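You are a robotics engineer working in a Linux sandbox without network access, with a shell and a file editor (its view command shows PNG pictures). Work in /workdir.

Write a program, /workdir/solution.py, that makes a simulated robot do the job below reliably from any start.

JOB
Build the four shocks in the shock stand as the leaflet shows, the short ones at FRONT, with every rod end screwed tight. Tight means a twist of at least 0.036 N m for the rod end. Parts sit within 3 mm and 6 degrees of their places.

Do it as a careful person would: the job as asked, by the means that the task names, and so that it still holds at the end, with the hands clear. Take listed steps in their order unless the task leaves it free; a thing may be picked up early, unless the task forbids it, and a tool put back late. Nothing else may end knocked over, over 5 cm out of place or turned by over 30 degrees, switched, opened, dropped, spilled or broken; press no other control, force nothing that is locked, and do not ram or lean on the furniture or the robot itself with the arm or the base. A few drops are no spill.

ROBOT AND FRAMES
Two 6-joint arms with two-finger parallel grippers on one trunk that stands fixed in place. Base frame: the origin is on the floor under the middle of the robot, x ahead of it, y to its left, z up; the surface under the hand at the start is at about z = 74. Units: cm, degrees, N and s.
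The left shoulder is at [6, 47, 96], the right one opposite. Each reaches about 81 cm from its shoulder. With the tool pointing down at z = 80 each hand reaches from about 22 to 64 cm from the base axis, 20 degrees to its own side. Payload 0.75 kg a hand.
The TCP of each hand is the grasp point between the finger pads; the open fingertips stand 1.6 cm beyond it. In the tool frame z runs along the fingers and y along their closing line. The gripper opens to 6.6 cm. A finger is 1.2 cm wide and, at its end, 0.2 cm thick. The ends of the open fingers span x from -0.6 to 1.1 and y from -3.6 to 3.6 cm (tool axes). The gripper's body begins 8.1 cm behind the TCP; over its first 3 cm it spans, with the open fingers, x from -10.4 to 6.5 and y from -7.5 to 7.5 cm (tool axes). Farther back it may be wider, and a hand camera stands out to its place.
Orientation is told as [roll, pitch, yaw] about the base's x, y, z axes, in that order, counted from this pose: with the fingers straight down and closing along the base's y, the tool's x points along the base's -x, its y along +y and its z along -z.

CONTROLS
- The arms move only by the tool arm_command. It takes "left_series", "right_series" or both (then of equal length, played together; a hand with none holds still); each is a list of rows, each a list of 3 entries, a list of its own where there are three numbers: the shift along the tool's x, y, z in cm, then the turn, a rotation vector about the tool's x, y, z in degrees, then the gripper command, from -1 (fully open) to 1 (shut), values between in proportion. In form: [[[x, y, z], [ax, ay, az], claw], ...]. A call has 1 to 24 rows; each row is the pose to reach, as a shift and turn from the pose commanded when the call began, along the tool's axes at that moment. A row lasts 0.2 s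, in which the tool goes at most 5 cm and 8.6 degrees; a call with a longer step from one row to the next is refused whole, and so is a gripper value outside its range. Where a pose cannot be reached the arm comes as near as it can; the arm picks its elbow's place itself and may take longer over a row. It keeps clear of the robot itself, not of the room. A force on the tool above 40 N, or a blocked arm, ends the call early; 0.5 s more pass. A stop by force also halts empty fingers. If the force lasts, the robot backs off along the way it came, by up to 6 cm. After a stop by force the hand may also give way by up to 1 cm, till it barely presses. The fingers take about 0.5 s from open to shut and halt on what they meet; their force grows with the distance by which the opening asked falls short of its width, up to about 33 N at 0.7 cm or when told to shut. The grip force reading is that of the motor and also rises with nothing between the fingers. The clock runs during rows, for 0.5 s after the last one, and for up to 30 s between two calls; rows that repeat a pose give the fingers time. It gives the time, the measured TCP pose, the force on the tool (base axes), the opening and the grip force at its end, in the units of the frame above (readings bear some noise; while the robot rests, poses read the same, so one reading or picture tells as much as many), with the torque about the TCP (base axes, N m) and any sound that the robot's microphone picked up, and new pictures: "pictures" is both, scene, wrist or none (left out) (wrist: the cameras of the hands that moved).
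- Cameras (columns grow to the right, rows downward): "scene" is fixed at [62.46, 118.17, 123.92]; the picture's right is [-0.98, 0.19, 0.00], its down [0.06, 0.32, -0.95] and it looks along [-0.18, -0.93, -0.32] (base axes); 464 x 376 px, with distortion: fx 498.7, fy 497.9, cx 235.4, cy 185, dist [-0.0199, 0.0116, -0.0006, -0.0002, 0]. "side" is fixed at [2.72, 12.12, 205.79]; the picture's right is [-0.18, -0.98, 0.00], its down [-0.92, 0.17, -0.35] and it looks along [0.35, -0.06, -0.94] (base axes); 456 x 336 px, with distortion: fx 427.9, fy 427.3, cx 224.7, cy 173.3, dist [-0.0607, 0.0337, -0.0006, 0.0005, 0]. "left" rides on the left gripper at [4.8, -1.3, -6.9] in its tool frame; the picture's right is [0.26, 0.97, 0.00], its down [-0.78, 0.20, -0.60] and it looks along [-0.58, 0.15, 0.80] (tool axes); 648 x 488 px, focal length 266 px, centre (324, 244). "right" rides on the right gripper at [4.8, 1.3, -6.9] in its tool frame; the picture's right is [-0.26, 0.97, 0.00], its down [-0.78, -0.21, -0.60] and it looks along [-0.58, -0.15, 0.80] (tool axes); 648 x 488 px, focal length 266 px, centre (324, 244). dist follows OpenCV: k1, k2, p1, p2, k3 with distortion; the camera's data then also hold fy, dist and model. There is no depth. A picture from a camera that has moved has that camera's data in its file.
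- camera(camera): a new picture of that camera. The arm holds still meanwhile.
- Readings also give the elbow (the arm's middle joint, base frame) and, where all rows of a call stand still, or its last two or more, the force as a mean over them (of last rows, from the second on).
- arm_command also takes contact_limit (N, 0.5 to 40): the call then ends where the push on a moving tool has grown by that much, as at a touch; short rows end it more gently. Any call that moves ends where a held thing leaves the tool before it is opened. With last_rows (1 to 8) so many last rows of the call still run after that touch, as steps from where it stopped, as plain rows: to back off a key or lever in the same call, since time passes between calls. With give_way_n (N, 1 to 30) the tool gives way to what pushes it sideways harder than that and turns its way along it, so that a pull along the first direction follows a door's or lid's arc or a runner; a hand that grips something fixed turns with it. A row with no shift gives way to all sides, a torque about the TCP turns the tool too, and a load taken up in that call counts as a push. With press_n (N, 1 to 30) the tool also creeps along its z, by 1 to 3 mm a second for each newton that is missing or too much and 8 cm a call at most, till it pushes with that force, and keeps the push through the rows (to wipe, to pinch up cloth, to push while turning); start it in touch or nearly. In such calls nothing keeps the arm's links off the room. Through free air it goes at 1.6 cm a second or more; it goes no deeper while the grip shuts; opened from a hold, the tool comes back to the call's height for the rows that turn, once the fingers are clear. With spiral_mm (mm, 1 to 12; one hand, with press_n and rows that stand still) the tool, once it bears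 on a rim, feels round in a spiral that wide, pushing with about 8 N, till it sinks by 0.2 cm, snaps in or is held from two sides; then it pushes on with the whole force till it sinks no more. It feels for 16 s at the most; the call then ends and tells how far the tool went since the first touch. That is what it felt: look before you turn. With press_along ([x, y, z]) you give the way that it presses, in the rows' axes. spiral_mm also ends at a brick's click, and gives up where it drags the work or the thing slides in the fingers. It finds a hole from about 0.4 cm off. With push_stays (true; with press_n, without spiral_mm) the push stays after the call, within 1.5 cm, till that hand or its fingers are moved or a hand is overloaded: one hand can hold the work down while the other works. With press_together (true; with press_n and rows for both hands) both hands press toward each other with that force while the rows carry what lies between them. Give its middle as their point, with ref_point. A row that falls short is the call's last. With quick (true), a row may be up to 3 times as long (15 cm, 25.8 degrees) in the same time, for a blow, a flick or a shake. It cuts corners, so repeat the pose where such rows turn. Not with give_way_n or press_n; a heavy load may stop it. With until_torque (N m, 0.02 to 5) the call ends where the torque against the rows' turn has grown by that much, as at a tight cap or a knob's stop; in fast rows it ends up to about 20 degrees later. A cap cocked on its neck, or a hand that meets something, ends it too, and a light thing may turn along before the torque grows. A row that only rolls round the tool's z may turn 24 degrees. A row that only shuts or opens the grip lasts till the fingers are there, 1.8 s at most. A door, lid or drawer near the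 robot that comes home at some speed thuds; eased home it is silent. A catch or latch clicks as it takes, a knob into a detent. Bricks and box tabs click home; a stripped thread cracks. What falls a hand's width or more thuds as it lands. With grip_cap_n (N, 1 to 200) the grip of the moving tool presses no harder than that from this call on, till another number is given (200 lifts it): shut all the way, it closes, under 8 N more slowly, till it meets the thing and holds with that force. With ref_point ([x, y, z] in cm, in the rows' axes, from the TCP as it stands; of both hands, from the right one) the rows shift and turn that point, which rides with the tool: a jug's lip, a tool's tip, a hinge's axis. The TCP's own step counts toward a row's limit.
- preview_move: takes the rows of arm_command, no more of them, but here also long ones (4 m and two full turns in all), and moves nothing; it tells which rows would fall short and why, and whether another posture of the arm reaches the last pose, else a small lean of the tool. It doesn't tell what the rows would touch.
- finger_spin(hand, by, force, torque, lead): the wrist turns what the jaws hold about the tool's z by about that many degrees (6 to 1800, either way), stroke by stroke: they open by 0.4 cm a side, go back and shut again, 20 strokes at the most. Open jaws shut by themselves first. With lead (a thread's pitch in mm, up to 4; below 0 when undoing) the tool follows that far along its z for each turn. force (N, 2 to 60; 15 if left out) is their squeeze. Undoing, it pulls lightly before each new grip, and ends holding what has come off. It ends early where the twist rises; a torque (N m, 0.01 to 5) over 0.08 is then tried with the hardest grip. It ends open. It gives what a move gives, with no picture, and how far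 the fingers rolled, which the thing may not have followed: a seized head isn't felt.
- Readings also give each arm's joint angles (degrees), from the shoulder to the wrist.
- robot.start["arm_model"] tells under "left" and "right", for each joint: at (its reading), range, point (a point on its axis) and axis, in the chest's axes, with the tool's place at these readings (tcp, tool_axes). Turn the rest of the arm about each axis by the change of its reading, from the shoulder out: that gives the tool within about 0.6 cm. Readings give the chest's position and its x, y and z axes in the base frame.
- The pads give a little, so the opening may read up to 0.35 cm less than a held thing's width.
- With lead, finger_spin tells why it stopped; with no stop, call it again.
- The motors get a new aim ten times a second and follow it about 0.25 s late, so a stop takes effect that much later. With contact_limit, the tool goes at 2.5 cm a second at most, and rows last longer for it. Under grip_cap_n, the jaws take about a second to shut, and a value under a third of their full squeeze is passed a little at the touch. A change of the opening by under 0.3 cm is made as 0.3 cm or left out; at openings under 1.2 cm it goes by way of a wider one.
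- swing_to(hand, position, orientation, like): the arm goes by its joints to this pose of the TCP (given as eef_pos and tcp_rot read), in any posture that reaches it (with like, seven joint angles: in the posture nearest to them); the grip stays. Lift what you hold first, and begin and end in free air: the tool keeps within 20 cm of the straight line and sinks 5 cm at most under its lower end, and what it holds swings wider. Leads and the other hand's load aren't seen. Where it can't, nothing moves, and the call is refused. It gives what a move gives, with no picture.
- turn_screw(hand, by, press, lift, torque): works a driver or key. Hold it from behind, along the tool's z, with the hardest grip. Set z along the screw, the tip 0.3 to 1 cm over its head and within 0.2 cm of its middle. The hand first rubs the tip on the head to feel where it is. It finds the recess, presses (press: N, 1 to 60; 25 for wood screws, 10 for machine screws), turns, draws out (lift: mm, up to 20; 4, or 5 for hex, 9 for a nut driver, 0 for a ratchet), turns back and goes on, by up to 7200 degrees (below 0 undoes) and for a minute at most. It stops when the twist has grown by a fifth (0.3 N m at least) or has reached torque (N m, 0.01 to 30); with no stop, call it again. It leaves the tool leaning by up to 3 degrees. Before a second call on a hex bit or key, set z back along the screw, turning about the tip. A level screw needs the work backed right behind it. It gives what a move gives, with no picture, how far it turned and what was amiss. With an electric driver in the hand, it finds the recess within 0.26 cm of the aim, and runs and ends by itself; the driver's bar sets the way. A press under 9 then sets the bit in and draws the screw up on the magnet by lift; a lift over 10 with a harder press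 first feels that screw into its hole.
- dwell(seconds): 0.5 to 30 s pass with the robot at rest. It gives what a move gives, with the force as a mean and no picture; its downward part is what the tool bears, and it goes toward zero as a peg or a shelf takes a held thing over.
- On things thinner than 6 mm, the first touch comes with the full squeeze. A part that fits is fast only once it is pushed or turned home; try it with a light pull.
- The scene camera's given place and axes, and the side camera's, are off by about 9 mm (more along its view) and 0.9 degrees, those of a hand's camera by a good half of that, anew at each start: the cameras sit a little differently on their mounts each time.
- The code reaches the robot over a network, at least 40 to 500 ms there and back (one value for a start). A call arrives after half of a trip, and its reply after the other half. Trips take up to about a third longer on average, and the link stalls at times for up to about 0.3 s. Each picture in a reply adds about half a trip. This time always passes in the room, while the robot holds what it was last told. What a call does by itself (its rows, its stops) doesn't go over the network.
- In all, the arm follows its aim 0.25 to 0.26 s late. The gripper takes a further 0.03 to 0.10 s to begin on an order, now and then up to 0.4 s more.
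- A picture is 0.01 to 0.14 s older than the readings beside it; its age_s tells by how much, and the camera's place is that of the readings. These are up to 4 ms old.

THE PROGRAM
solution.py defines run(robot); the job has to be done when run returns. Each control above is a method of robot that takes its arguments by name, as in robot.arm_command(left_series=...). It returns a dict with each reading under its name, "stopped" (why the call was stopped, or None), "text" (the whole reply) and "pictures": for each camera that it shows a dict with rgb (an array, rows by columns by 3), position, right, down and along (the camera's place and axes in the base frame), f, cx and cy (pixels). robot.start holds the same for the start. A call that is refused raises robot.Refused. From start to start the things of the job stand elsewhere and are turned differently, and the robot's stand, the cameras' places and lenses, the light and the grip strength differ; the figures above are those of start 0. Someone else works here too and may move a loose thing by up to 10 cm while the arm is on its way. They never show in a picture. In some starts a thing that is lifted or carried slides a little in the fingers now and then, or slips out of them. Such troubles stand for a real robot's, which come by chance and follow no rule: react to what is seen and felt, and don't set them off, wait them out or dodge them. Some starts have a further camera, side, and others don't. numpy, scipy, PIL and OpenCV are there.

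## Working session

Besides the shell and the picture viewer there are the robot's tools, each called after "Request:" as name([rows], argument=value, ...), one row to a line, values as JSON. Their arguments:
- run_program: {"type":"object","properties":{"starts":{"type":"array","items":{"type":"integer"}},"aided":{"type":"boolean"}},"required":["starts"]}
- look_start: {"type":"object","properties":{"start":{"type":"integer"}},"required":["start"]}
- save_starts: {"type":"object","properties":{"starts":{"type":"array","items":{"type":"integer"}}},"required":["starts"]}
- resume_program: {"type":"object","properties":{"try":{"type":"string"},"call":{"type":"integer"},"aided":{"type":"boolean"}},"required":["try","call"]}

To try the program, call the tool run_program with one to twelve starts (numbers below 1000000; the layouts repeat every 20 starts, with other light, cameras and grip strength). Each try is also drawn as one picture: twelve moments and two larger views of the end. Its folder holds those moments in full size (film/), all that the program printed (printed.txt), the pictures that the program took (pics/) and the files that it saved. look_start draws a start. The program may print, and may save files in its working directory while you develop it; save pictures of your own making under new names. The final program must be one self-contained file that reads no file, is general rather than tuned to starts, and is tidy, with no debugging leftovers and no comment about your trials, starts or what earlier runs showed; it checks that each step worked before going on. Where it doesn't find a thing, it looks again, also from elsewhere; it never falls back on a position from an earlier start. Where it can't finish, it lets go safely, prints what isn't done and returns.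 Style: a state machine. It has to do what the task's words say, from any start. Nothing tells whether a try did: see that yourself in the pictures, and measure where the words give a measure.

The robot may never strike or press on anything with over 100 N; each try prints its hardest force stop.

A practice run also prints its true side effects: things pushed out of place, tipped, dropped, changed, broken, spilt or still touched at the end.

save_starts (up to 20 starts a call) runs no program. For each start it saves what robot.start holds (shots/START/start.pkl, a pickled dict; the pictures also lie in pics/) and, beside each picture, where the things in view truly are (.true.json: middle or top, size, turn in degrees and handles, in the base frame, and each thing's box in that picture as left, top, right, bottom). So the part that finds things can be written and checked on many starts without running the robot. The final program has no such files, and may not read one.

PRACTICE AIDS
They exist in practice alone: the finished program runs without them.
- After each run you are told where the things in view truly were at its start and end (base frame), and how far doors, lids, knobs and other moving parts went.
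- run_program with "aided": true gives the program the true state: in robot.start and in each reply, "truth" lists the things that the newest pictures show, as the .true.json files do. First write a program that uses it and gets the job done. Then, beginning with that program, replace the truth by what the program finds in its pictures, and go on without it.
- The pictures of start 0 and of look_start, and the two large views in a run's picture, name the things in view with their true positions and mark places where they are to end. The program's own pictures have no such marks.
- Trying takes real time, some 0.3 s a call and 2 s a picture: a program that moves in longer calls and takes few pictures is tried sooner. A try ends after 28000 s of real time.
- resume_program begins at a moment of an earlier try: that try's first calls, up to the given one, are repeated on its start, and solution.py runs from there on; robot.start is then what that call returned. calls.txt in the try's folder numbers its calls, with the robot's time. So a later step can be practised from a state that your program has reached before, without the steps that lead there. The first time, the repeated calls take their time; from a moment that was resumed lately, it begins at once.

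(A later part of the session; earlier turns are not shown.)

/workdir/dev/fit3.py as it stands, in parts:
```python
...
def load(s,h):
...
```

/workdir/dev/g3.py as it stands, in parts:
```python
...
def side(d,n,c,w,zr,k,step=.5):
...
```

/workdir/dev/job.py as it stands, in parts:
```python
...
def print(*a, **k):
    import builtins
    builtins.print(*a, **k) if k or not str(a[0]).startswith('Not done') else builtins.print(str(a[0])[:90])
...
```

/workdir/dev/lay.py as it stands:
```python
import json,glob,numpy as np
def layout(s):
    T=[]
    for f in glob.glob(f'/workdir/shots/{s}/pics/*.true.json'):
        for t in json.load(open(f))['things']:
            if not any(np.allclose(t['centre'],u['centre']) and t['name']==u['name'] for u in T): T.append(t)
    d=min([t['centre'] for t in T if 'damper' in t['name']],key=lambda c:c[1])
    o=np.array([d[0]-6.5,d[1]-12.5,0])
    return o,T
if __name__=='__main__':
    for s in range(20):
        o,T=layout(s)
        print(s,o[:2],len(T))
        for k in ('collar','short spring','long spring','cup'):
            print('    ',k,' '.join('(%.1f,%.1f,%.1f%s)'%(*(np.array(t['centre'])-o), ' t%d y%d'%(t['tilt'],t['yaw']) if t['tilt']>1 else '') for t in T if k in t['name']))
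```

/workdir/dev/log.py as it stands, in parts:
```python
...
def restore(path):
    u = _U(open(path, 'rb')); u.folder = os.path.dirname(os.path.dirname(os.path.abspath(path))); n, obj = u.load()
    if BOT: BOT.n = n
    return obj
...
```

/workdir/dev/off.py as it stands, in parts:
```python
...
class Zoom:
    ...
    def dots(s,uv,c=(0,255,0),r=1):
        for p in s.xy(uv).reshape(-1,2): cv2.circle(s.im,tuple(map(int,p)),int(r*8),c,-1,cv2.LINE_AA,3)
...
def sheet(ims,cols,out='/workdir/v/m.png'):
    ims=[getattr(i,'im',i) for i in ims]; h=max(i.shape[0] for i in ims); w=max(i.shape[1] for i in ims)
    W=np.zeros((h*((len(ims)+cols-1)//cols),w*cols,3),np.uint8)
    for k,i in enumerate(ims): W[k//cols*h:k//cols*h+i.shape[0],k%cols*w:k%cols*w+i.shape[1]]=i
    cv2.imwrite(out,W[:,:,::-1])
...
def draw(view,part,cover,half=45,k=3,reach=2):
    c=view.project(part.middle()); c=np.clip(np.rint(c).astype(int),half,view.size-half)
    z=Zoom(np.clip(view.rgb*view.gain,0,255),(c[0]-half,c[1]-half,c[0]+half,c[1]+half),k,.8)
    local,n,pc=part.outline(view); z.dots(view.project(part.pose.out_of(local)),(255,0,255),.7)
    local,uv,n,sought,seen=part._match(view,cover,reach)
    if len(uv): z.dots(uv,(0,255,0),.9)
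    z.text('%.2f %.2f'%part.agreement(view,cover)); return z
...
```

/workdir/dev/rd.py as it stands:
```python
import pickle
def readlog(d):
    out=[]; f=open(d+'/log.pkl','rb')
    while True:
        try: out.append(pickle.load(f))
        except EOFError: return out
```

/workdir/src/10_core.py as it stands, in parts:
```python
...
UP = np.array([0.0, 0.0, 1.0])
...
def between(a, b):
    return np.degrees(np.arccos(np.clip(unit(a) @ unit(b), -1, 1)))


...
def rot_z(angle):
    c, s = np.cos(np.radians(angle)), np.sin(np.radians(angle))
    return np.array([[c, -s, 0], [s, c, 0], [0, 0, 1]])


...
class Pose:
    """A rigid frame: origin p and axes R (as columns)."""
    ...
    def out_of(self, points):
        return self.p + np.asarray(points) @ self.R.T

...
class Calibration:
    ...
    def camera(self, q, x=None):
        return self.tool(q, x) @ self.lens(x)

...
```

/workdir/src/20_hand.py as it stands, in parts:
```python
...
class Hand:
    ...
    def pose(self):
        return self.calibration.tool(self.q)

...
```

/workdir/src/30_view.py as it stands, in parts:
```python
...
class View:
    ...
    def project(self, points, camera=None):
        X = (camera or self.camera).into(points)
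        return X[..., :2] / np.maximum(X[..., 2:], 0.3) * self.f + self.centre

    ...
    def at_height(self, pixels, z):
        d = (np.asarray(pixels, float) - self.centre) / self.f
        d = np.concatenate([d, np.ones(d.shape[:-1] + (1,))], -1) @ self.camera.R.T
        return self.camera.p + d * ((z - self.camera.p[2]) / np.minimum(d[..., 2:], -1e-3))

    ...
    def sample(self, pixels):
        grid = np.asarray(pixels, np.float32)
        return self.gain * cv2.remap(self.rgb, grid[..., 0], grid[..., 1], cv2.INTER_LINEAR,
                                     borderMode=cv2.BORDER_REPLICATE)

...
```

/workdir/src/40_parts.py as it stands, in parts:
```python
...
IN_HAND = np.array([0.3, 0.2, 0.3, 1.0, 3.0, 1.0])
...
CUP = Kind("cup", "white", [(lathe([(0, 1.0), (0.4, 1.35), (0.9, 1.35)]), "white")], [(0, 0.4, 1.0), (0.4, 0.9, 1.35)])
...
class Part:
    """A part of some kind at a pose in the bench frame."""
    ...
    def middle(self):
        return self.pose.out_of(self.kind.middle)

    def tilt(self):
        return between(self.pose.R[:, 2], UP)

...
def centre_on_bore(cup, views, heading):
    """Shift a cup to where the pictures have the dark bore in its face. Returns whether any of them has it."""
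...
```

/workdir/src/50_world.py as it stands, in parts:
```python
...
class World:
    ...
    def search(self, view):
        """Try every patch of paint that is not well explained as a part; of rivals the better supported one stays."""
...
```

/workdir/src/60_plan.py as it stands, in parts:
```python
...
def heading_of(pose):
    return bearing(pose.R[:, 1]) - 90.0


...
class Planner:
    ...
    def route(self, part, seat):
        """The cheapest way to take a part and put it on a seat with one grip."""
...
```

```bash
cd /workdir/runs/018_start43; sed -n 647,720p log.txt | cut -c1-260
```

```text
[406 762] ROUTE right cup [ -5.83 -21.5   75.35] -> [ 0.  -7.2] the cup of shock 4 cost 1.2 lean 5 cpu 0.8
[406 762] == approach
[407 768]    move r 17 to [ -5.91 -21.52  84.21] miss [0.04 0.04 0.06] dq [ 0.01  0.04 -0.24  0.11  0.32 -0.23] F [0.4, -0.4, 0.3] T [-0.01, 0.1, 0.07] op 4.32 0.1 
[408 768]    look r True 26 0.93 [-0.    0.   -0.01  0.01  0.01 -0.  ]
[408 768]    examine True cup [ -5.83 -21.51  75.35] yaw 4 tilt 0.0 [1.   0.94] ['spring cup [ -5.8 -21.5  75.3] y-21.0 t0']
[408 768] == pick
[409 770]    move r 6 to [ -5.62 -21.45  77.62] miss [0.04 0.04 0.11] dq [ 0.01 -0.15 -0.07  0.12  0.14  0.09] F [-3.1, 1.0, 0.8] T [-0.01, -0.08, -0.05] op 4.32 0.1 
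[409 770]    settled r [0.05 0.04 0.11] [ 0.09 -0.06 -0.17]
[410 772]    move r 1 to [ -5.63 -21.46  76.72] miss [-0.   -0.08  0.02] dq [-0.01 -0.03 -0.03 -0.43  0.17  0.17] F [-3.1, 0.1, -0.2] T [0.04, -0.11, 0.0] op 4.32 0.0 
[410 772]    settled r [-0.02 -0.09  0.02] [-0.29  0.23  0.19]
[411 773]    opening r 0.0 -> 2.56 30.5 
[412 775]    move r 4 to [ -5.63 -21.48  79.75] miss [ 0.18 -0.04 -0.09] dq [ 0.02  0.38 -0.4  -0.48  0.09  0.57] F [2.4, -0.2, -0.3] T [-0.03, 0.1, 0.03] op 2.56 31.0 
[412 775] == carry
[413 779]    move r 16 to [ 0.17 -7.1  90.95] miss [ 0.13 -0.    0.09] dq [-0.07  0.19 -0.49 -0.05  0.4  -0.31] F [5.0, 1.7, 0.2] T [0.02, 0.11, 0.09] op 2.56 30.7 
[414 779]    look r True 106 0.70 [ 0.01  0.01 -0.01  0.02 -0.01 -0.01]
[415 781]    move l 4 to [ -3.41   6.21 100.06] miss [-0.28 -0.05  0.12] dq [ 0.19 -0.23  0.13  0.01  0.24 -0.12] F [-1.4, 2.2, -1.1] T [0.06, 0.07, -0.13] op 6.59 0.1 
[416 781]    look l True 69 0.96 [ 0.    0.    0.    0.01 -0.01 -0.  ]
[416 781]    load True mid [-0.18 -7.17 90.1 ] yaw 20 tilt 0.1 slid [ 0.18  0.19 -0.44] agree [0.57 0.21 0.   0.  ] ['spring collar [ 0.  -7.1 78.7] y18.0 t0', 'spring cup [ 0.1 -7.1 89.7] y-6.0 t0', 'long damper [ 0.  -7.1 82. ] y-91.0 t0', 'long spring [-0.1
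[416 781] == insert
[417 783]    move r 2 to [ 0.48 -7.13 89.75] miss [0.09 0.04 0.1 ] dq [ 0.08 -0.04 -0.13 -0.26 -0.06  0.38] F [0.8, -0.2, -0.5] T [0.07, -0.03, -0.02] op 2.56 31.0 
[418 784]    move r 1 to [ 0.48 -7.13 89.75] miss [-0.07  0.    0.02] dq [-0.01 -0.02 -0.03  0.13  0.23 -0.09] F [-2.3, -1.2, -1.3] T [-0.1, -0.02, -0.01] op 2.56 30.4 
[419 785]    move r 1 to [ 0.48 -7.13 89.75] miss [-0.08 -0.08  0.02] dq [ 0.   -0.04  0.   -0.1   0.32 -0.07] F [-5.8, -2.8, -1.9] T [0.09, -0.08, 0.06] op 2.56 30.7 
[420 786]    move r 1 to [ 0.48 -7.13 89.75] miss [-0.03  0.03  0.05] dq [ 0.01 -0.05 -0.03  0.12  0.1   0.13] F [-2.7, -1.7, -1.5] T [0.07, -0.12, -0.05] op 2.56 30.8 
[420 786]    settled r [-0.04  0.03  0.05] [-0.12  0.14 -0.18]
[421 788]    move r 4 to [ 0.48 -7.13 88.13] miss [0.4  0.17 1.01] dq [-0.   -0.84 -0.69 -0.21  0.21 -0.18] F [-0.3, -0.4, 6.0] T [-0.06, -0.02, 0.01] op 2.53 31.3 
[422 790]    move r 2 to [ 0.48 -7.13 90.5 ] miss [ 0.03  0.04 -0.01] dq [ 0.09  0.15 -0.23 -0.16  0.21  0.07] F [0.6, 0.6, -1.4] T [0.0, -0.1, -0.02] op 2.53 31.5 
[422 790] == carry
[423 791]    move r 1 to [ 0.48 -7.13 90.5 ] miss [ 0.04  0.12 -0.01] dq [ 0.08  0.14 -0.19  0.06 -0.01 -0.04] F [1.0, 1.0, -0.9] T [0.01, -0.12, -0.13] op 2.53 31.3 
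[424 791]    look r True 86 0.57 [ 0.02  0.01 -0.    0.02 -0.03 -0.  ]
[425 791]    look l True 63 0.93 [ 0.    0.    0.    0.01 -0.   -0.  ]
[425 791]    load True mid [-0.08 -7.12 89.46] yaw 19 tilt 0.1 slid [ 0.32  0.22 -0.37] agree [0.57 0.11 0.   0.  ] ['spring collar [ 0.  -7.1 78.7] y18.0 t0', 'spring cup [ 0.1 -7.  89.3] y-28.0 t49', 'long damper [ 0.  -7.1 82. ] y-91.0 t0', 'long spring [-0
[425 791] == insert
[426 793]    move r 1 to [ 0.61 -7.08 89.82] miss [-0.02 -0.01 -0.08] dq [-0.    0.12 -0.03  0.03  0.07 -0.01] F [1.1, 0.6, -1.6] T [-0.03, 0.1, -0.02] op 2.53 31.2 
[426 793]    settled r [-0.03 -0.01 -0.08] [-0.47  0.39 -0.01]
[427 794]    move r 4 to [ 0.61 -7.09 88.22] miss [0.48 0.29 0.87] dq [-0.03 -0.45 -1.02  0.06  0.24 -0.24] F [0.0, 0.5, 7.0] T [0.02, 0.01, -0.02] op 2.53 31.4 
[428 796]    move r 4 to [ 0.62 -7.08 88.23] miss [0.37 0.21 0.85] dq [-0.02 -0.69 -0.62  0.01  0.06  0.12] F [-0.2, -0.4, 6.2] T [0.04, -0.02, 0.0] op 2.53 30.9 
[429 798]    move r 2 to [ 0.61 -7.09 90.57] miss [0.1  0.   0.01] dq [-0.03  0.19 -0.33 -0.08  0.22 -0.08] F [3.0, 1.9, -2.0] T [0.0, -0.11, 0.04] op 2.53 31.3 
[429 798] == carry
[430 799]    move r 1 to [ 0.61 -7.09 90.57] miss [ 0.01 -0.01 -0.01] dq [-0.04  0.11 -0.17  0.04  0.23 -0.07] F [-0.6, -1.1, -1.6] T [-0.04, -0.11, 0.0] op 2.53 31.1 
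[431 799]    look r True 75 0.50 [-0.    0.01 -0.01  0.02  0.01 -0.  ]
[432 799]    look l True 65 0.97 [ 0.    0.   -0.    0.01 -0.   -0.  ]
[432 799]    load True mid [-0.04 -7.26 89.69] yaw 19 tilt 0.2 slid [ 0.37  0.19 -0.52] agree [0.59 0.13 0.   0.  ] ['spring collar [ 0.  -7.1 78.7] y18.0 t0', 'spring cup [ 0.2 -7.1 89.4] y-27.0 t48', 'long damper [ 0.  -7.1 82. ] y-91.0 t0', 'long spring [-0
[432 799] == insert
[433 801]    move r 1 to [ 0.73 -7.04 89.68] miss [-0.07 -0.04 -0.08] dq [ 0.    0.11 -0.02 -0.    0.22 -0.01] F [0.3, -0.3, -1.0] T [-0.09, 0.06, -0.05] op 2.53 31.6 
[434 802]    move r 1 to [ 0.74 -7.03 89.68] miss [-0.03 -0.   -0.07] dq [-0.01  0.12 -0.06  0.07  0.15  0.02] F [0.7, 0.2, -1.8] T [-0.12, 0.07, -0.04] op 2.53 30.7 
[434 802]    settled r [-0.04 -0.   -0.06] [-0.3   0.73 -0.05]
[435 804]    move r 4 to [ 0.73 -7.04 88.08] miss [0.5  0.27 0.99] dq [-0.01 -0.71 -0.84 -0.05  0.04 -0.04] F [4.8, 2.0, 8.8] T [-0.03, 0.06, 0.05] op 2.53 30.8 
[436 805]    move r 2 to [ 0.73 -7.04 90.43] miss [ 0.1  -0.04 -0.08] dq [-0.01  0.15 -0.07 -0.26 -0.11  0.03] F [1.7, 0.5, -1.7] T [0.06, -0.04, 0.03] op 2.53 30.9 
[436 805] == carry
[437 806]    move r 1 to [ 0.65 -7.04 90.43] miss [-0.02  0.01 -0.  ] dq [ 0.05  0.03 -0.05 -0.07  0.1   0.18] F [0.0, 0.5, -1.1] T [0.02, -0.12, -0.04] op 2.53 31.3 
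[438 806]    look r True 79 0.53 [ 0.    0.01 -0.    0.02 -0.    0.  ]
[439 806]    look l True 62 0.93 [ 0.01  0.    0.    0.   -0.02  0.01]
[439 806]    load True mid [ 0.04 -7.14 89.46] yaw 19 tilt 0.1 slid [ 0.3   0.21 -0.42] agree [0.57 0.13 0.   0.  ] ['spring collar [ 0.  -7.1 78.7] y18.0 t0', 'spring cup [ 0.3 -7.1 89.3] y-34.0 t56', 'long damper [ 0.  -7.1 82. ] y-91.0 t0', 'long spring [-0
[439 806] == insert
[440 808]    move r 1 to [ 0.53 -7.08 89.77] miss [-0.09 -0.01  0.11] dq [ 0.02 -0.11 -0.08  0.06  0.41 -0.03] F [-1.2, -1.1, -0.1] T [-0.06, 0.07, -0.01] op 2.53 31.3 
[441 809]    move r 1 to [ 0.53 -7.07 89.77] miss [-0.09 -0.03 -0.02] dq [-0.01  0.04 -0.03  0.1   0.32 -0.07] F [-2.3, -1.0, -1.4] T [-0.02, -0.08, -0.01] op 2.53 30.9 
[442 811]    move r 1 to [ 0.53 -7.07 89.77] miss [ 0.05 -0.08  0.06] dq [-0.02  0.   -0.12 -0.25  0.17  0.02] F [0.7, -0.1, -1.4] T [0.0, 0.08, 0.03] op 2.53 30.6 
[443 812]    move r 1 to [ 0.54 -7.07 89.77] miss [-0.1  -0.04  0.03] dq [ 0.04 -0.04 -0.02 -0.04  0.34  0.07] F [0.2, -0.5, -1.2] T [0.03, 0.11, 0.02] op 2.53 31.0 
[444 813]    move r 1 to [ 0.53 -7.07 89.77] miss [ 0.03 -0.04  0.04] dq [-0.01 -0.04 -0.01 -0.13  0.01  0.02] F [0.2, 0.5, -1.5] T [-0.01, -0.04, 0.0] op 2.53 31.1 
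[444 813]    settled r [ 0.03 -0.04  0.04] [-0.75  0.92  0.02]
[445 815]    move r 4 to [ 0.51 -7.09 88.18] miss [0.54 0.28 0.86] dq [ 0.02 -0.36 -1.15 -0.17  0.31 -0.14] F [5.8, 2.9, 7.4] T [-0.05, 0.14, 0.02] op 2.53 31.0 
[446 817]    move r 4 to [ 0.53 -7.08 88.18] miss [0.33 0.13 0.81] dq [ 0.   -0.54 -0.81 -0.2   0.52  0.3 ] F [-1.3, -1.5, 4.5] T [-0.02, 0.03, 0.05] op 2.53 31.0 
[447 818]    move r 2 to [ 0.51 -7.09 90.53] miss [-0.06 -0.02 -0.15] dq [ 0.03  0.22 -0.05 -0.04  0.19 -0.  ] F [-0.6, 0.3, -1.8] T [-0.1, 0.1, -0.03] op 2.53 31.3 
[447 818] == carry
[448 820]    move r 1 to [ 0.59 -7.09 90.53] miss [-0.04  0.08 -0.02] dq [ 0.09  0.02  0.01  0.07 -0.06  0.03] F [-2.0, -0.4, -0.9] T [-0.03, -0.12, -0.03] op 2.53 31.1 
[449 820]    look r True 76 0.51 [ 0.01  0.02 -0.01  0.03 -0.01 -0.  ]
[450 820]    look l True 63 0.95 [ 0.    0.    0.    0.01 -0.01  0.01]
[450 820]    load True mid [-0.1  -7.13 89.45] yaw 19 tilt 0.1 slid [ 0.37  0.23 -0.35] agree [0.59 0.17 0.   0.  ] ['spring collar [ 0.  -7.1 78.7] y19.0 t0', 'spring cup [ 0.1 -7.1 89.4] y-33.0 t56', 'long damper [ 0.  -7.1 82. ] y-91.0 t0', 'long spring [-0
[450 820] == insert
[451 821]    move r 1 to [ 0.66 -6.99 89.85] miss [-0.03 -0.09  0.02] dq [-0.01 -0.01 -0.04 -0.16  0.28 -0.07] F [-2.7, -2.6, -1.3] T [0.03, 0.0, 0.03] op 2.53 30.9 
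[452 822]    move r 1 to [ 0.66 -6.99 89.85] miss [-0.06 -0.04  0.04] dq [ 0.01 -0.04 -0.03 -0.04  0.26  0.22] F [-3.0, -1.7, -1.7] T [0.02, -0.09, -0.06] op 2.53 31.0 
[453 824]    move r 1 to [ 0.66 -6.99 89.85] miss [ 0.   -0.04  0.02] dq [-0.04 -0.01 -0.02 -0.01  0.09  0.08] F [-2.2, -1.8, -0.7] T [0.01, -0.1, 0.03] op 2.53 31.1 
[453 824]    settled r [ 0.   -0.04  0.02] [-0.25  0.31 -0.11]
[454 825]    move r 4 to [ 0.66 -6.99 88.25] miss [0.42 0.26 0.8 ] dq [ 0.03 -0.42 -0.95 -0.05  0.31 -0.12] F [3.9, 3.1, 5.6] T [-0.02, 0.11, 0.08] op 2.53 30.8 
```

```bash
cd /workdir/runs/018_start55; grep -n "SETBACK\|^.*ROUTE\|CHECK" log.txt | cut -c1-170 | tail -50
```

```text
106:[71 134] ROUTE left short damper [ 6.52 29.03 80.44] -> [0.  2.4] the short damper of shock 2 cost 1.8 lean 30 cpu 2.0
147:[101 191] CHECK short damper [-0.06  0.01  0.19] tilt 0.1 sup 0.69 tries 0 ['short damper [ 0.   2.4 81.2] y-90.0 t0']
149:[101 191] ROUTE left long damper [ 6.51 12.51 81.21] -> [ 0.  -2.4] the long damper of shock 3 cost 2.2 lean 40 cpu 1.2
188:[127 237] CHECK long damper [0.01 0.02 0.11] tilt 0.1 sup 0.84 tries 0 ['long damper [ 0.  -2.4 82. ] y-90.0 t0']
190:[127 237] ROUTE left long damper [ 6.5  23.52 81.21] -> [ 0.  -7.2] the long damper of shock 4 cost 6.6 lean 50 cpu 0.6
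228:[154 283] CHECK long damper [ 0.03 -0.04  0.1 ] tilt 0.1 sup 0.77 tries 0 ['long damper [ 0.  -7.2 82. ] y-86.0 t0']
230:[154 283] ROUTE left collar [-4.62 38.31 74.4 ] -> [0.  7.2] the collar of shock 1 cost 1.1 lean 15 cpu 2.4
260:[174 321] CHECK collar [0.02 0.03 0.04] tilt 0.3 sup 0.81 tries 0 ['short damper [ 0.   7.2 81.2] y-92.0 t0', 'spring collar [ 0.   7.2 78.7] y73.0 t0']
262:[174 321] ROUTE right collar [-15.62  17.93  75.31] -> [ 0.  -7.2] the collar of shock 4 cost 2.4 lean 40 cpu 1.8
275:[182 341] SETBACK the right arm stopped: it is out of reach
297:[197 369] CHECK collar [ 0.04 -0.01  0.11] tilt 0.2 sup 0.73 tries 0 ['spring collar [ 0.1 -7.2 78.7] y25.0 t0', 'long damper [ 0.  -7.2 82. ] y-87.0 t0']
299:[197 369] ROUTE left collar [-20.62  31.6   74.4 ] -> [0.  2.4] the collar of shock 2 cost 3.7 lean 30 cpu 1.0
313:[205 384] SETBACK the fingers missed a collar
317:[207 387] ROUTE left collar [-11.5   28.02  75.3 ] -> [ 0.  -2.4] the collar of shock 3 cost 3.9 lean 45 cpu 1.1
347:[226 422] CHECK collar [-0.   -0.04 -0.01] tilt 0.1 sup 0.74 tries 0 ['spring collar [ 0.  -2.5 78.7] y-90.0 t0', 'long damper [ 0.  -2.4 82. ] y-90.0 t0']
349:[226 422] ROUTE left collar [-20.58  31.34  74.4 ] -> [0.  2.4] the collar of shock 2 cost 3.7 lean 40 cpu 0.4
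353:[229 430] SETBACK a collar is not where it was
355:[229 430] ROUTE left collar [-20.56  26.09  74.4 ] -> [0.  2.4] the collar of shock 2 cost 3.6 lean 40 cpu 0.3
385:[248 460] CHECK collar [-0.05 -0.05  0.05] tilt 0.1 sup 0.82 tries 0 ['short damper [-0.1  2.3 81.2] y-90.0 t0', 'spring collar [-0.1  2.3 78.7] y0.0 t0']
387:[248 460] ROUTE right long spring [-12.65 -31.42  78.7 ] -> [ 0.  -7.2] the long spring of shock 4 cost 0.7 lean 15 cpu 1.5
418:[268 500] CHECK long spring [ 0.02 -0.02 -0.1 ] tilt 0.6 sup 0.75 tries 0 ['spring collar [ 0.  -7.2 78.7] y25.0 t0', 'long damper [ 0.  -7.3 82. ] y-87.0 t0', 'long 
420:[268 500] ROUTE right long spring [ -3.86 -39.31  77.8 ] -> [ 0.  -2.4] the long spring of shock 3 cost 1.9 lean 25 cpu 1.4
452:[289 540] CHECK long spring [-0.04 -0.07  0.02] tilt 0.9 sup 0.62 tries 0 ['spring collar [-0.1 -2.5 78.7] y-90.0 t0', 'long damper [ 0.  -2.4 82. ] y-90.0 t0', 'long
454:[289 540] ROUTE right short spring [ -2.53 -22.74  77.9 ] -> [0.  2.4] the short spring of shock 2 cost 3.6 lean 30 cpu 1.2
486:[310 579] CHECK short spring [-0.03 -0.04 -0.08] tilt 0.1 sup 0.89 tries 0 ['short damper [ 0.   2.4 81.2] y-90.0 t0', 'spring collar [ 0.   2.3 78.7] y0.0 t0', 'shor
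488:[310 579] ROUTE right short spring [13.15 -9.69 75.28] -> [0.  7.2] the short spring of shock 1 cost 8.5 lean 60 cpu 2.4
519:[331 627] CHECK short spring [-0.03  0.05  0.07] tilt 0.4 sup 0.80 tries 0 ['short damper [ 0.   7.2 81.2] y-92.0 t0', 'short spring [ 0.   7.3 82.1] y-119.0 t180', '
521:[331 627] ROUTE left cup [-13.05   2.73  75.35] -> [0.  7.2] the cup of shock 1 cost 1.4 lean 20 cpu 1.4
556:[354 666] CHECK cup [-0.02  0.11  0.01] tilt 0.9 sup 0.76 tries 0 ['short damper [ 0.   7.2 81.2] y-92.0 t0', 'short spring [ 0.   7.3 82.1] y-119.0 t180', 'spring cu
558:[354 666] ROUTE right cup [ -6.43 -16.89  75.35] -> [ 0.  -7.2] the cup of shock 4 cost 1.4 lean 15 cpu 1.0
698:[448 784] SETBACK a cup will not go in
802:[510 855] SETBACK a cup will not go in
909:[575 927] SETBACK a cup will not go in
1014:[638 1003] SETBACK a cup will not go in
1032:[648 1018] CHECK cup [-0.12 -0.07 -0.05] tilt 1.3 sup 0.89 tries 0 ['spring cup [ -8.3 -20.1  75.3] y-128.0 t0']
1034:[648 1018] ROUTE left cup [-14.94  -5.98  75.35] -> [0.  2.4] the cup of shock 2 cost 1.6 lean 25 cpu 1.1
1065:[667 1051] CHECK cup [-0.06  0.04  0.04] tilt 0.6 sup 0.71 tries 0 ['short damper [ 0.   2.4 81.2] y-90.0 t0', 'spring collar [ 0.   2.3 78.7] y0.0 t0', 'short sprin
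1067:[667 1051] ROUTE right cup [-15.42  11.74  75.35] -> [ 0.  -2.4] the cup of shock 3 cost 2.6 lean 25 cpu 0.7
1099:[687 1087] CHECK cup [-0.03 -0.05  0.  ] tilt 1.4 sup 0.83 tries 0 ['spring collar [-0.1 -2.5 78.7] y-90.0 t0', 'spring cup [ 0.  -2.5 86.7] y100.0 t0', 'long damper
1101:[687 1087] ROUTE right cup [ -8.33 -20.07  75.3 ] -> [ 0.  -7.2] the cup of shock 4 cost 1.5 lean 15 cpu 0.2
1130:[704 1113] CHECK cup [ 0.05 -0.    0.01] tilt 1.6 sup 0.82 tries 0 ['spring collar [ 0.  -7.1 78.7] y24.0 t0', 'long damper [ 0.  -7.2 82. ] y-89.0 t0', 'long spring
1132:[704 1113] ROUTE right rod end [-13.14 -16.95  76.2 ] -> [ 0.  -7.2] the rod end of shock 4 cost 0.2 lean 15 cpu 0.8
1185:[738 1156] CHECK rod end [ 0.03 -0.09  0.34] tilt 0.3 sup 0.88 tries 1 ['spring collar [ 0.1 -7.2 78.7] y24.0 t0', 'long damper [ 0.  -7.3 82. ] y-90.0 t0', 'long sp
1208:[763 1252] ROUTE right rod end [-11.35 -13.86  76.2 ] -> [0.  7.2] the rod end of shock 1 cost 1.7 lean 40 cpu 0.9
1244:[788 1291] CHECK rod end [0.06 0.06 0.26] tilt 0.1 sup 0.83 tries 0 ['short damper [ 0.1  7.3 81.2] y-90.0 t0', 'short spring [ 0.1  7.3 82.1] y-117.0 t180', 'spring
1267:[816 1402] ROUTE right rod end [-11.38 -22.89  76.2 ] -> [ 0.  -2.4] the rod end of shock 3 cost 1.9 lean 15 cpu 0.7
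1309:[844 1446] CHECK rod end [ 0.07 -0.09  0.33] tilt 0.1 sup 0.87 tries 0 ['spring collar [ 0.  -2.5 78.7] y-89.0 t0', 'spring cup [ 0.  -2.5 86.7] y100.0 t0', 'long da
1332:[874 1567] ROUTE right rod end [-11.53 -27.52  76.2 ] -> [0.  2.4] the rod end of shock 2 cost 4.7 lean -35 cpu 0.4
1381:[911 1630] SETBACK a rod end did not stay in its place
1382:[911 1630] CHECK rod end [0. 0. 0.] tilt 0.0 sup 0.06 tries 0 ['short damper [ 0.   2.4 81.2] y-90.0 t0', 'spring collar [ 0.   2.3 78.7] y0.0 t0', 'short spring [ 0
```

```bash
cd /workdir; sed -n 558,590p runs/018_start55/log.txt | cut -c1-330 | grep -v "move r 1 "; ls runs/018_start43/ck | grep load | sed -n 13,20p; ls runs/018_start55/ck | grep load | sed -n 13,20p
```

```text
[354 666] ROUTE right cup [ -6.43 -16.89  75.35] -> [ 0.  -7.2] the cup of shock 4 cost 1.4 lean 15 cpu 1.0
[354 666] == approach
[355 672]    move r 13 to [ -7.06 -17.51  84.21] miss [ 0.08 -0.16  0.01] dq [-0.26 -0.03  0.03  0.13  0.05 -0.53] F [1.9, -0.8, -1.9] T [0.11, -0.02, 0.04] op 4.29 0.3 
[356 672]    look r True 49 0.65 [ 0.01  0.    0.01  0.02 -0.02 -0.01]
[356 672]    examine True cup [ -6.44 -16.92  75.35] yaw 2 tilt 0.0 [1.   0.87] ['spring cup [ -6.4 -16.9  75.3] y-112.0 t0']
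[356 672] == pick
[357 674]    move r 6 to [ -6.42 -16.91  77.73] miss [-0.11 -0.2  -0.03] dq [-0.06 -0.15  0.32 -0.3   0.08  0.08] F [-4.4, -3.8, 0.3] T [0.09, -0.04, 0.04] op 4.29 0.0 
[358 675]    settled r [ 0.04 -0.03  0.05] [ 0.18 -0.28 -0.16]
[359 676]    settled r [-0.04 -0.05  0.02] [ 0.   -0.1   0.29]
[360 677]    opening r 0.0 -> 2.55 32.5 
[361 679]    move r 4 to [ -6.51 -16.91  79.84] miss [-0.05 -0.08 -0.15] dq [-0.02  0.09  0.19 -0.07 -0.22 -0.11] F [1.6, 1.0, -2.4] T [-0.06, 0.06, 0.1] op 2.55 32.3 
[361 679] == carry
[362 684]    move l 18 to [-10.75  48.87 104.  ] miss [ 0.07 -0.15  0.06] dq [ 0.31 -0.03 -0.08 -0.08 -0.12  0.36] F [2.8, -0.4, 1.7] T [-0.01, 0.07, 0.11] op 3.74 0.1 
[363 689]    move r 18 to [-0.03 -7.23 91.04] miss [0.   0.   0.16] dq [ 0.06  0.03 -0.37 -0.18  0.44  0.16] F [1.3, 1.9, -1.0] T [-0.05, 0.07, 0.0] op 2.55 33.7 
[364 689]    look r True 74 0.77 [-0.04 -0.02 -0.01 -0.03  0.06  0.01]
[365 694]    move l 17 to [-2.15  4.13 98.98] miss [-0.18  0.13  0.01] dq [-0.08 -0.3   0.48  0.28  0.22 -0.18] F [-6.4, 4.9, -2.3] T [-0.08, -0.08, 0.03] op 6.6 0.1 
[366 694]    look l True 60 0.98 [ 0.01 -0.    0.   -0.   -0.02  0.02]
[366 694]    load True mid [-0.06 -7.3  89.9 ] yaw -3 tilt 0.2 slid [-0.   -0.04 -0.17] agree [0.6  0.49 0.06 0.  ] ['spring collar [ 0.  -7.2 78.7] y25.0 t0', 'long damper [ 0.  -7.3 82. ] y-87.0 t0', 'long spring [-0.1 -7.3 82.9] y-100.0 t0', 'spring cup [ 0.2 -7.2 89.7] y-117.0 t0']
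[366 694] == insert
[368 696]    settled r [-0.01  0.    0.01] [-0.38  0.39 -0.02]
[369 698]    move r 4 to [ 0.03 -7.13 88.51] miss [0.44 0.22 1.13] dq [-0.06 -0.66 -0.72 -0.16 -0.23 -0.15] F [7.4, 6.2, 6.9] T [-0.02, 0.09, 0.05] op 2.53 33.6 
[370 699]    move r 2 to [ 0.03 -7.13 90.86] miss [-0.02 -0.05  0.1 ] dq [-0.07 -0.42  0.63  0.16 -0.54 -0.18] F [5.1, 3.8, 1.0] T [-0.04, 0.09, -0.03] op 2.53 33.1 
[370 699] == carry
[372 700]    look r True 74 0.76 [ 0.    0.    0.    0.01 -0.01  0.01]
[373 700]    look l True 58 0.98 [-0.    0.    0.   -0.    0.   -0.01]
[373 700]    load True mid [ 0.11 -7.27 89.46] yaw -3 tilt 0.3 slid [-0.12 -0.07 -0.08] agree [0.61 0.09 0.23 0.08] ['spring collar [ 0.  -7.2 78.7] y24.0 t0', 'long damper [ 0.  -7.2 82. ] y-87.0 t0', 'long spring [-0.1 -7.3 82.9] y-100.0 t0', 'spring cup [ 0.1 -7.3 89.4] y-120.0 t24']
[373 700] == insert
0235_load.pkl
0255_load.pkl
0274_load.pkl
0295_load.pkl
0313_load.pkl
0334_load.pkl
0355_load.pkl
0378_load.pkl
0282_load.pkl
0303_load.pkl
0325_load.pkl
0344_load.pkl
0366_load.pkl
0373_load.pkl
0381_load.pkl
0390_load.pkl
```

```bash
cd /workdir; cat > /tmp/a.py <<'E'
exec(open('/workdir/dev/off.py').read())
ims=[]
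for d,ns in (('018_start43',(416,425)),('018_start55',(366,373))):
    for n in ns:
        p,views,c=restore(f'/workdir/runs/{d}/ck/{n:04d}_load.pkl')
        for v in views: ims.append(draw(v,p,c,60,3))
sheet(ims,4)
E
python3 /tmp/a.py
```

```text
(no output)
```

View /workdir/v/m.png

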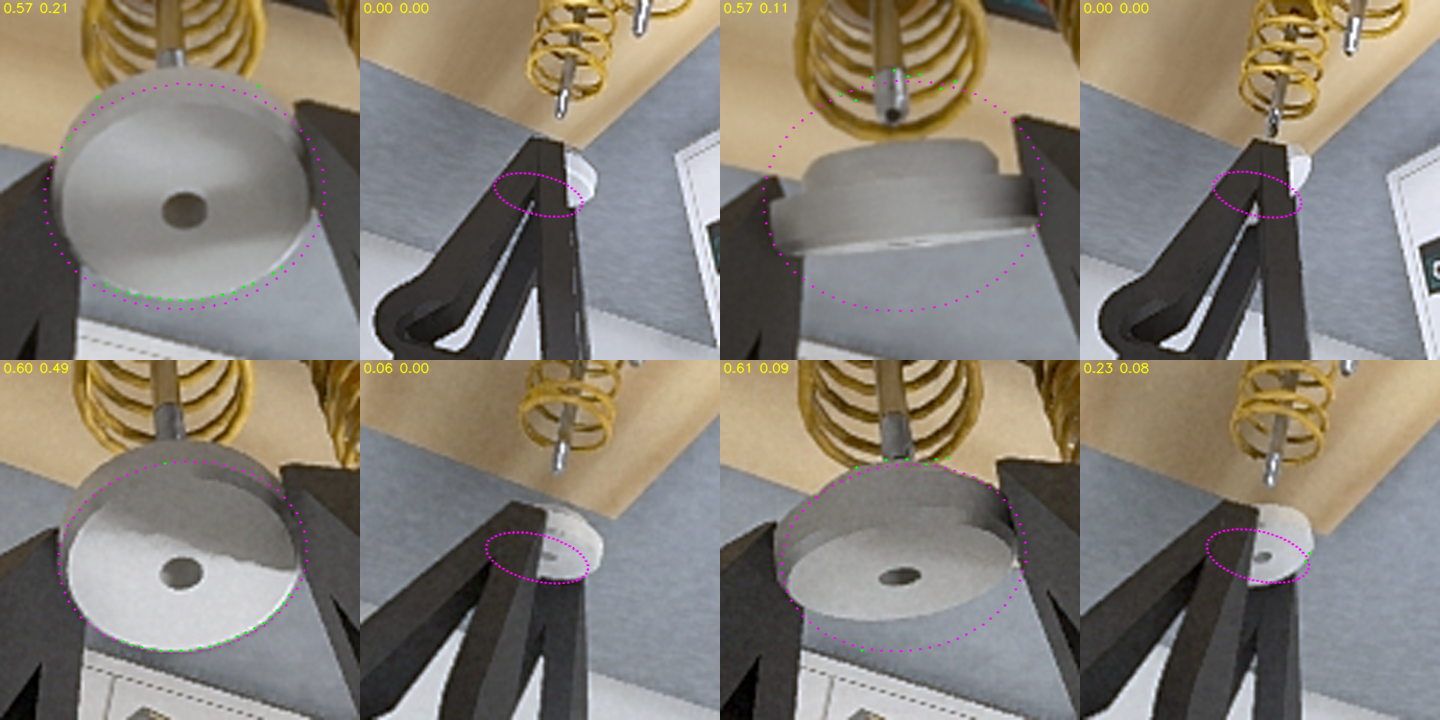

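```bash
cd /workdir; cat dev/t_cup.py | head -40; for d in runs/01[2-8]_*; do n=$(grep -c "load .*spring cup" $d/log.txt); echo -n "$d:$n "; done; echo; cat dev/rd.py
```

```text
import sys; sys.path.insert(0,'/workdir/dev')
from off import *
rng=np.random.default_rng(0); ims=[]; big=[]
for f in sorted(glob.glob('/workdir/runs/01[34]_*/ck/*_%s.pkl'%sys.argv[1])):
    part,views,cover=restore(f)
    if part.kind is not CUP: continue
    bs=[find_bore(part,v) for v in views]
    for v,b in zip(views,bs):
        z=draw(v,part,cover,40,2)
        if b is not None: z.dots(b,(255,0,0),2)
        ims.append(z)
    if all(b is not None for b in bs) and len(bs)==2:
        A=np.zeros((3,3));g=np.zeros(3)
        for v,b in zip(views,bs):
            d=unit(v.at_height(b,0)-v.camera.p); M=np.eye(3)-np.outer(d,d); A+=M; g+=M@v.camera.p
        P=np.linalg.solve(A,g); print(f[18:40],P-part.pose.out_of(.9*UP),[v.project(P)-b for v,b in zip(views,bs)])
        v=views[0]; c=v.project(P).astype(int); z=Zoom(np.clip(v.rgb*v.gain,0,255),(c[0]-55,c[1]-55,c[0]+55,c[1]+45),5,.9)
        for dz,r,col in ((0,1.2,(255,0,0)),(-.13,1.35,(0,255,0)),(-.55,1.35,(0,0,255)),(0,.235,(255,0,0))): z.dots(v.project(P+lathe([(dz,r)],36)),col,1.3)
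        big.append(z)
sheet(ims[:40],9); sheet(big[:6],3,'/workdir/v/n.png')
runs/012_start0:0 runs/012_start10:0 runs/012_start2:0 runs/012_start5:0 runs/013_start0:25 runs/013_start10:0 runs/013_start2:5 runs/013_start5:8 runs/014_start0:3 runs/015_start0:3 runs/016_start0:2 runs/017_start0:0 runs/017_start19:0 runs/017_start3:0 runs/017_start5:0 runs/018_start42:10 runs/018_start43:51 runs/018_start55:50 runs/018_start59:12 
import pickle
def readlog(d):
    out=[]; f=open(d+'/log.pkl','rb')
    while True:
        try: out.append(pickle.load(f))
        except EOFError: return out
```

```bash
cd /workdir; cat > dev/t_cup2.py <<'E'
exec(open('/workdir/dev/off.py').read())
import re
cases=[]
for d in sorted(glob.glob('/workdir/runs/01[3-9]_*')+glob.glob('/workdir/runs/02[0-9]_*')):
    first=False
    for l in open(d+'/log.txt'):
        if 'ROUTE' in l: first=' cup ' in l.split('->')[0]
        if first and '  load ' in l:
            n=int(l[1:].split()[0]); m=re.search(r"spring cup \[([^\]]*)\] y\S+ t(\d+)",l); first=False
            sl=np.array(re.search(r"slid \[([^\]]*)\]",l).group(1).split(),float)
            cases.append((d,n,np.array(m.group(1).split(),float) if m else None,sl))
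pickle.dump(cases,open('/tmp/cups.pkl','wb')); ims=[]
for d,n,t,sl in cases:
    p,views,c=restore(f'{d}/ck/{n:04d}_load.pkl')
    print(d[14:],n,p.middle(),t,sl,len(views))
    for v in views: z=draw(v,p,c,55,1.6); z.dots(v.project(p.pose.out_of(.9*UP)),(255,0,0),1.5); ims.append(z)
    if len(views)==1: ims.append(ims[-1])
sheet(ims,8)
E
python3 dev/t_cup2.py
```

```text
013_start0 348 [-0.01  7.57 88.13] [ 0.   7.3 88.2] [0.22 0.07 0.13] 2
013_start0 368 [ 0.12 -6.82 89.28] [ 0.  -7.1 89.5] [-0.19  0.01  0.33] 2
013_start0 389 [ 0.31 -2.15 89.44] [ 0.2 -2.3 89.7] [-0.2  -0.06  0.22] 2
013_start0 408 [-0.16  2.69 88.02] [-0.1  2.5 88. ] [ 0.08  0.07 -0.04] 2
013_start2 347 [ 0.2  -2.26 89.57] [ 0.2 -2.3 89.6] [-0.02  0.1   0.03] 2
013_start2 369 [-0.19 -7.18 89.75] [ 0.1 -7.1 89.6] [ 0.31  0.17 -0.18] 2
013_start2 405 [-0.09  7.35 88.08] [ 0.   7.4 88.1] [0.01 0.05 0.07] 2
013_start5 332 [ 0.36 -2.06 89.46] [ 0.3 -2.2 89.5] [-0.4  -0.05  0.04] 2
013_start5 350 [-0.24  7.38 87.79] [-0.1  7.3 87.8] [ 0.19 -0.06  0.13] 2
013_start5 412 [ 0.09  2.5  88.18] [ 0.1  2.5 88.2] [-0.02 -0.08 -0.07] 2
018_start42 396 [-0.18  7.29 88.45] [ 0.   7.4 88.1] [ 0.29  0.03 -0.32] 2
018_start42 431 [ 0.1   2.11 88.08] [ 0.1  2.1 88.1] [-0.02 -0.01  0.06] 2
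018_start42 451 [ 0.05 -2.51 89.46] [-0.1 -2.5 89.7] [-0.19 -0.07  0.18] 2
018_start42 470 [ 0.18 -7.15 89.99] [ 0.2 -7.1 89.8] [ 0.04 -0.   -0.35] 2
018_start43 399 [ 0.05  2.64 88.05] [ 0.   2.6 88. ] [-0.01  0.1   0.01] 2
018_start43 416 [-0.18 -7.17 90.1 ] [ 0.1 -7.1 89.7] [ 0.18  0.19 -0.44] 2
018_start55 344 [-0.07  7.3  88.12] [ 0.   7.2 88.2] [-0.05 -0.03 -0.05] 2
018_start55 366 [-0.06 -7.3  89.9 ] [ 0.2 -7.2 89.7] [-0.   -0.04 -0.17] 2
018_start55 660 [ 0.03  2.37 88.16] [ 0.   2.3 88.1] [ 0.   -0.05  0.02] 2
018_start55 679 [-0.14 -2.76 89.7 ] [-0.1 -2.7 89.7] [ 0.14 -0.1  -0.34] 2
018_start55 697 [ 0.16 -7.31 89.72] [ 0.1 -7.3 89.6] [-0.15 -0.11 -0.08] 2
018_start59 428 [ 0.24  2.33 88.14] [ 0.3  2.3 88.1] [ 0.04 -0.08  0.04] 2
018_start59 450 [ 0.31 -7.3  90.11] [ 0.3 -7.3 89.9] [ 0.05 -0.05 -0.07] 2
018_start59 468 [ 0.01 -2.65 89.72] [ 0.1 -2.6 89.7] [-0.02 -0.02  0.02] 2
018_start59 489 [ 0.05  6.89 88.06] [ 0.2  7.  88. ] [ 0.07 -0.15 -0.06] 2
```

View /workdir/v/m.png

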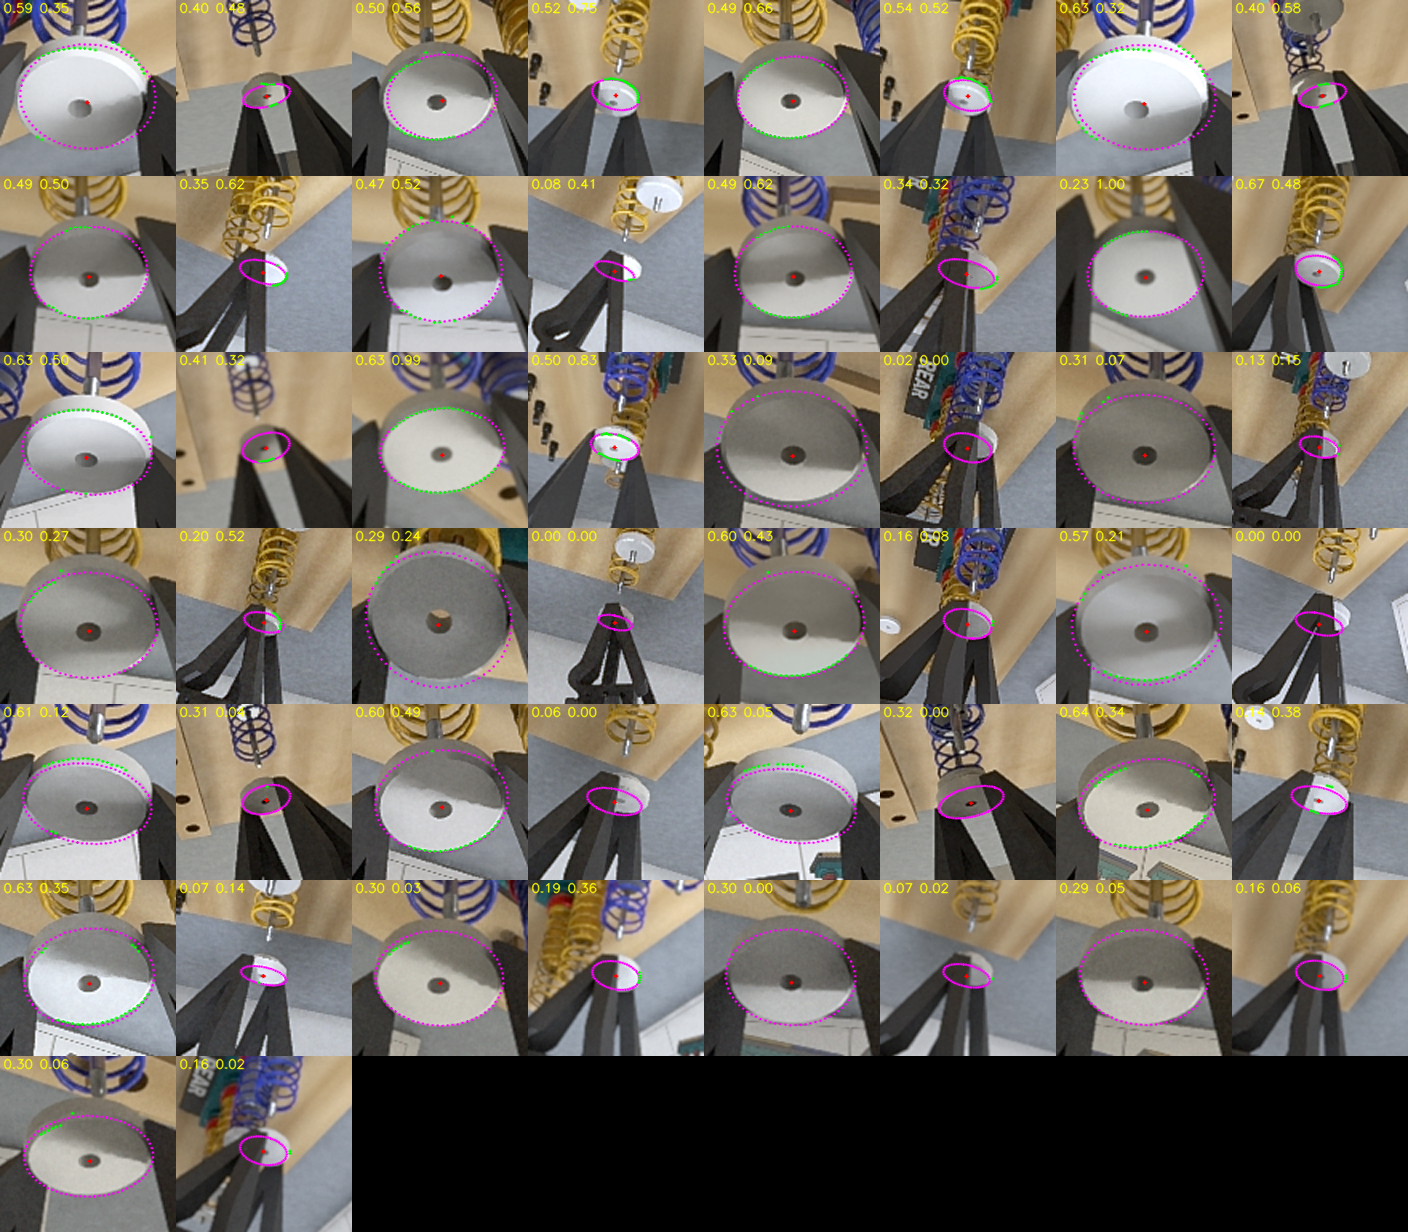

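```bash
cd /workdir; cat > dev/t_cup3.py <<'E'
exec(open('/workdir/dev/off.py').read())
cases=pickle.load(open('/tmp/cups.pkl','rb')); ims=[]; out=[]
for d,n,t,sl in cases:
    p,views,c=restore(f'{d}/ck/{n:04d}_load.pkl'); v=views[0]; h=v.hand
    tool=h.pose(); nom=Part(CUP,Pose(p.pose.p-tool.R@sl,p.pose.R),IN_HAND)
    f=sorted(x for x in glob.glob(d+'/ck/*carry_.pkl') if int(x.split('/')[-1][:4])<n)[-1]
    job,_=restore(f); h0=job.route.hand.held
    pick=Part(CUP,tool@h0,IN_HAND); z0=pick.middle()
    a=Part(CUP,pick.pose,IN_HAND); centre_on_bore(a,[v],heading_of(tool))
    face=a.pose.out_of(.9*UP); uv=v.project(face); T=v.at_height(uv,t[2]+.45)
    print(d[14:],n,h.side[0],'lean %3.0f'%np.degrees(np.arctan2(-job.route.grip.tool.R[2,0],-job.route.grip.tool.R[2,2])),'elev %.0f'%(between(face-v.camera.p,UP)-90),'prior-true',rot_z(-heading_of(tool))@(z0+.45*UP-T),'bore z %.2f'%(face[2]-T[2]),'xy',(T-t)[:2],'tilt %.1f'%pick.tilt())
    out.append((d,n,pick.pose,T,h0))
    ang=np.radians(heading_of(tool)+np.arange(0,360,1.)); r=np.arange(1.0,1.7,.01)
    P=T+np.stack([r[:,None]*np.cos(ang),r[:,None]*np.sin(ang),0*r[:,None]*ang],-1)
    im=np.clip(v.sample(v.project(P)),0,255).astype(np.uint8); im[[20,35],::6]=(255,0,0); ims.append(im)
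pickle.dump([(d,n,P.p,P.R,T) for d,n,P,T,h0 in out],open('/tmp/cups2.pkl','wb'))
sheet([cv2.resize(i,None,fx=1.2,fy=2) for i in ims],3)
E
python3 dev/t_cup3.py
```

```text
013_start0 348 l lean  10 elev 49 prior-true [ 0.03  0.01 -0.1 ] bore z -0.07 xy [-0.    0.14] tilt 0.0
013_start0 368 r lean  10 elev 49 prior-true [-0.14  0.08 -0.02] bore z 0.07 xy [0.06 0.08] tilt 0.1
013_start0 389 r lean  10 elev 49 prior-true [-0.05  0.06 -0.09] bore z -0.02 xy [-0.04 -0.01] tilt 0.2
013_start0 408 l lean  15 elev 45 prior-true [-0.06 -0.06  0.01] bore z 0.05 xy [0.04 0.04] tilt 0.2
013_start2 347 r lean  10 elev 49 prior-true [-0.13 -0.09  0.01] bore z 0.05 xy [0.05 0.06] tilt 0.1
013_start2 369 r lean  10 elev 49 prior-true [-0.07 -0.13 -0.04] bore z -0.02 xy [ 0.02 -0.  ] tilt 0.2
013_start2 405 r lean  10 elev 49 prior-true [-0.11 -0.09  0.02] bore z 0.04 xy [-0.04  0.01] tilt 0.1
013_start5 332 r lean   0 elev 49 prior-true [-0.32  0.04  0.02] bore z 0.17 xy [0.03 0.12] tilt 0.2
013_start5 350 l lean  20 elev 39 prior-true [0.14 0.01 0.19] bore z 0.00 xy [-0.07  0.07] tilt 0.4
013_start5 412 r lean  10 elev 45 prior-true [-0.04  0.09 -0.11] bore z -0.02 xy [-0.02 -0.01] tilt 0.1
018_start42 396 r lean  10 elev 49 prior-true [-0.01  0.05  0.01] bore z 0.02 xy [ 0.08 -0.01] tilt 0.3
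018_start42 431 r lean  10 elev 49 prior-true [-0.    0.01 -0.05] bore z -0.02 xy [-0.  0.] tilt 0.2
018_start42 451 r lean  10 elev 50 prior-true [ 0.06  0.02 -0.04] bore z -0.04 xy [-0.02 -0.05] tilt 0.2
018_start42 470 r lean -10 elev 66 prior-true [-0.16  0.05 -0.13] bore z -0.04 xy [ 0.07 -0.06] tilt 0.3
018_start43 399 r lean  10 elev 48 prior-true [-0.13 -0.09  0.02] bore z 0.05 xy [0.09 0.06] tilt 0.2
018_start43 416 r lean   5 elev 53 prior-true [-0.06 -0.12 -0.06] bore z -0.03 xy [0.03 0.03] tilt 0.1
018_start55 344 l lean  20 elev 38 prior-true [ 0.08  0.05 -0.22] bore z -0.13 xy [-0.16  0.16] tilt 0.4
018_start55 366 r lean  15 elev 48 prior-true [-0.13  0.11  0.02] bore z 0.09 xy [-0.03  0.  ] tilt 0.2
018_start55 660 l lean  25 elev 34 prior-true [-0.09  0.05  0.01] bore z 0.04 xy [0.09 0.02] tilt 0.1
018_start55 679 r lean  25 elev 39 prior-true [ 0.29  0.1  -0.18] bore z -0.20 xy [-0.04 -0.05] tilt 0.2
018_start55 697 r lean  15 elev 48 prior-true [-0.18  0.13  0.03] bore z 0.12 xy [0.16 0.05] tilt 0.1
018_start59 428 r lean  10 elev 47 prior-true [-0.17  0.15  0.03] bore z 0.14 xy [0.05 0.07] tilt 0.2
018_start59 450 r lean  10 elev 47 prior-true [-0.24  0.13  0.05] bore z 0.17 xy [0.21 0.03] tilt 0.4
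018_start59 468 r lean  10 elev 48 prior-true [ 0.01  0.07 -0.04] bore z 0.00 xy [-0.01 -0.05] tilt 0.1
018_start59 489 r lean  20 elev 39 prior-true [-0.07  0.17 -0.06] bore z 0.06 xy [-0.08 -0.08] tilt 0.3
```

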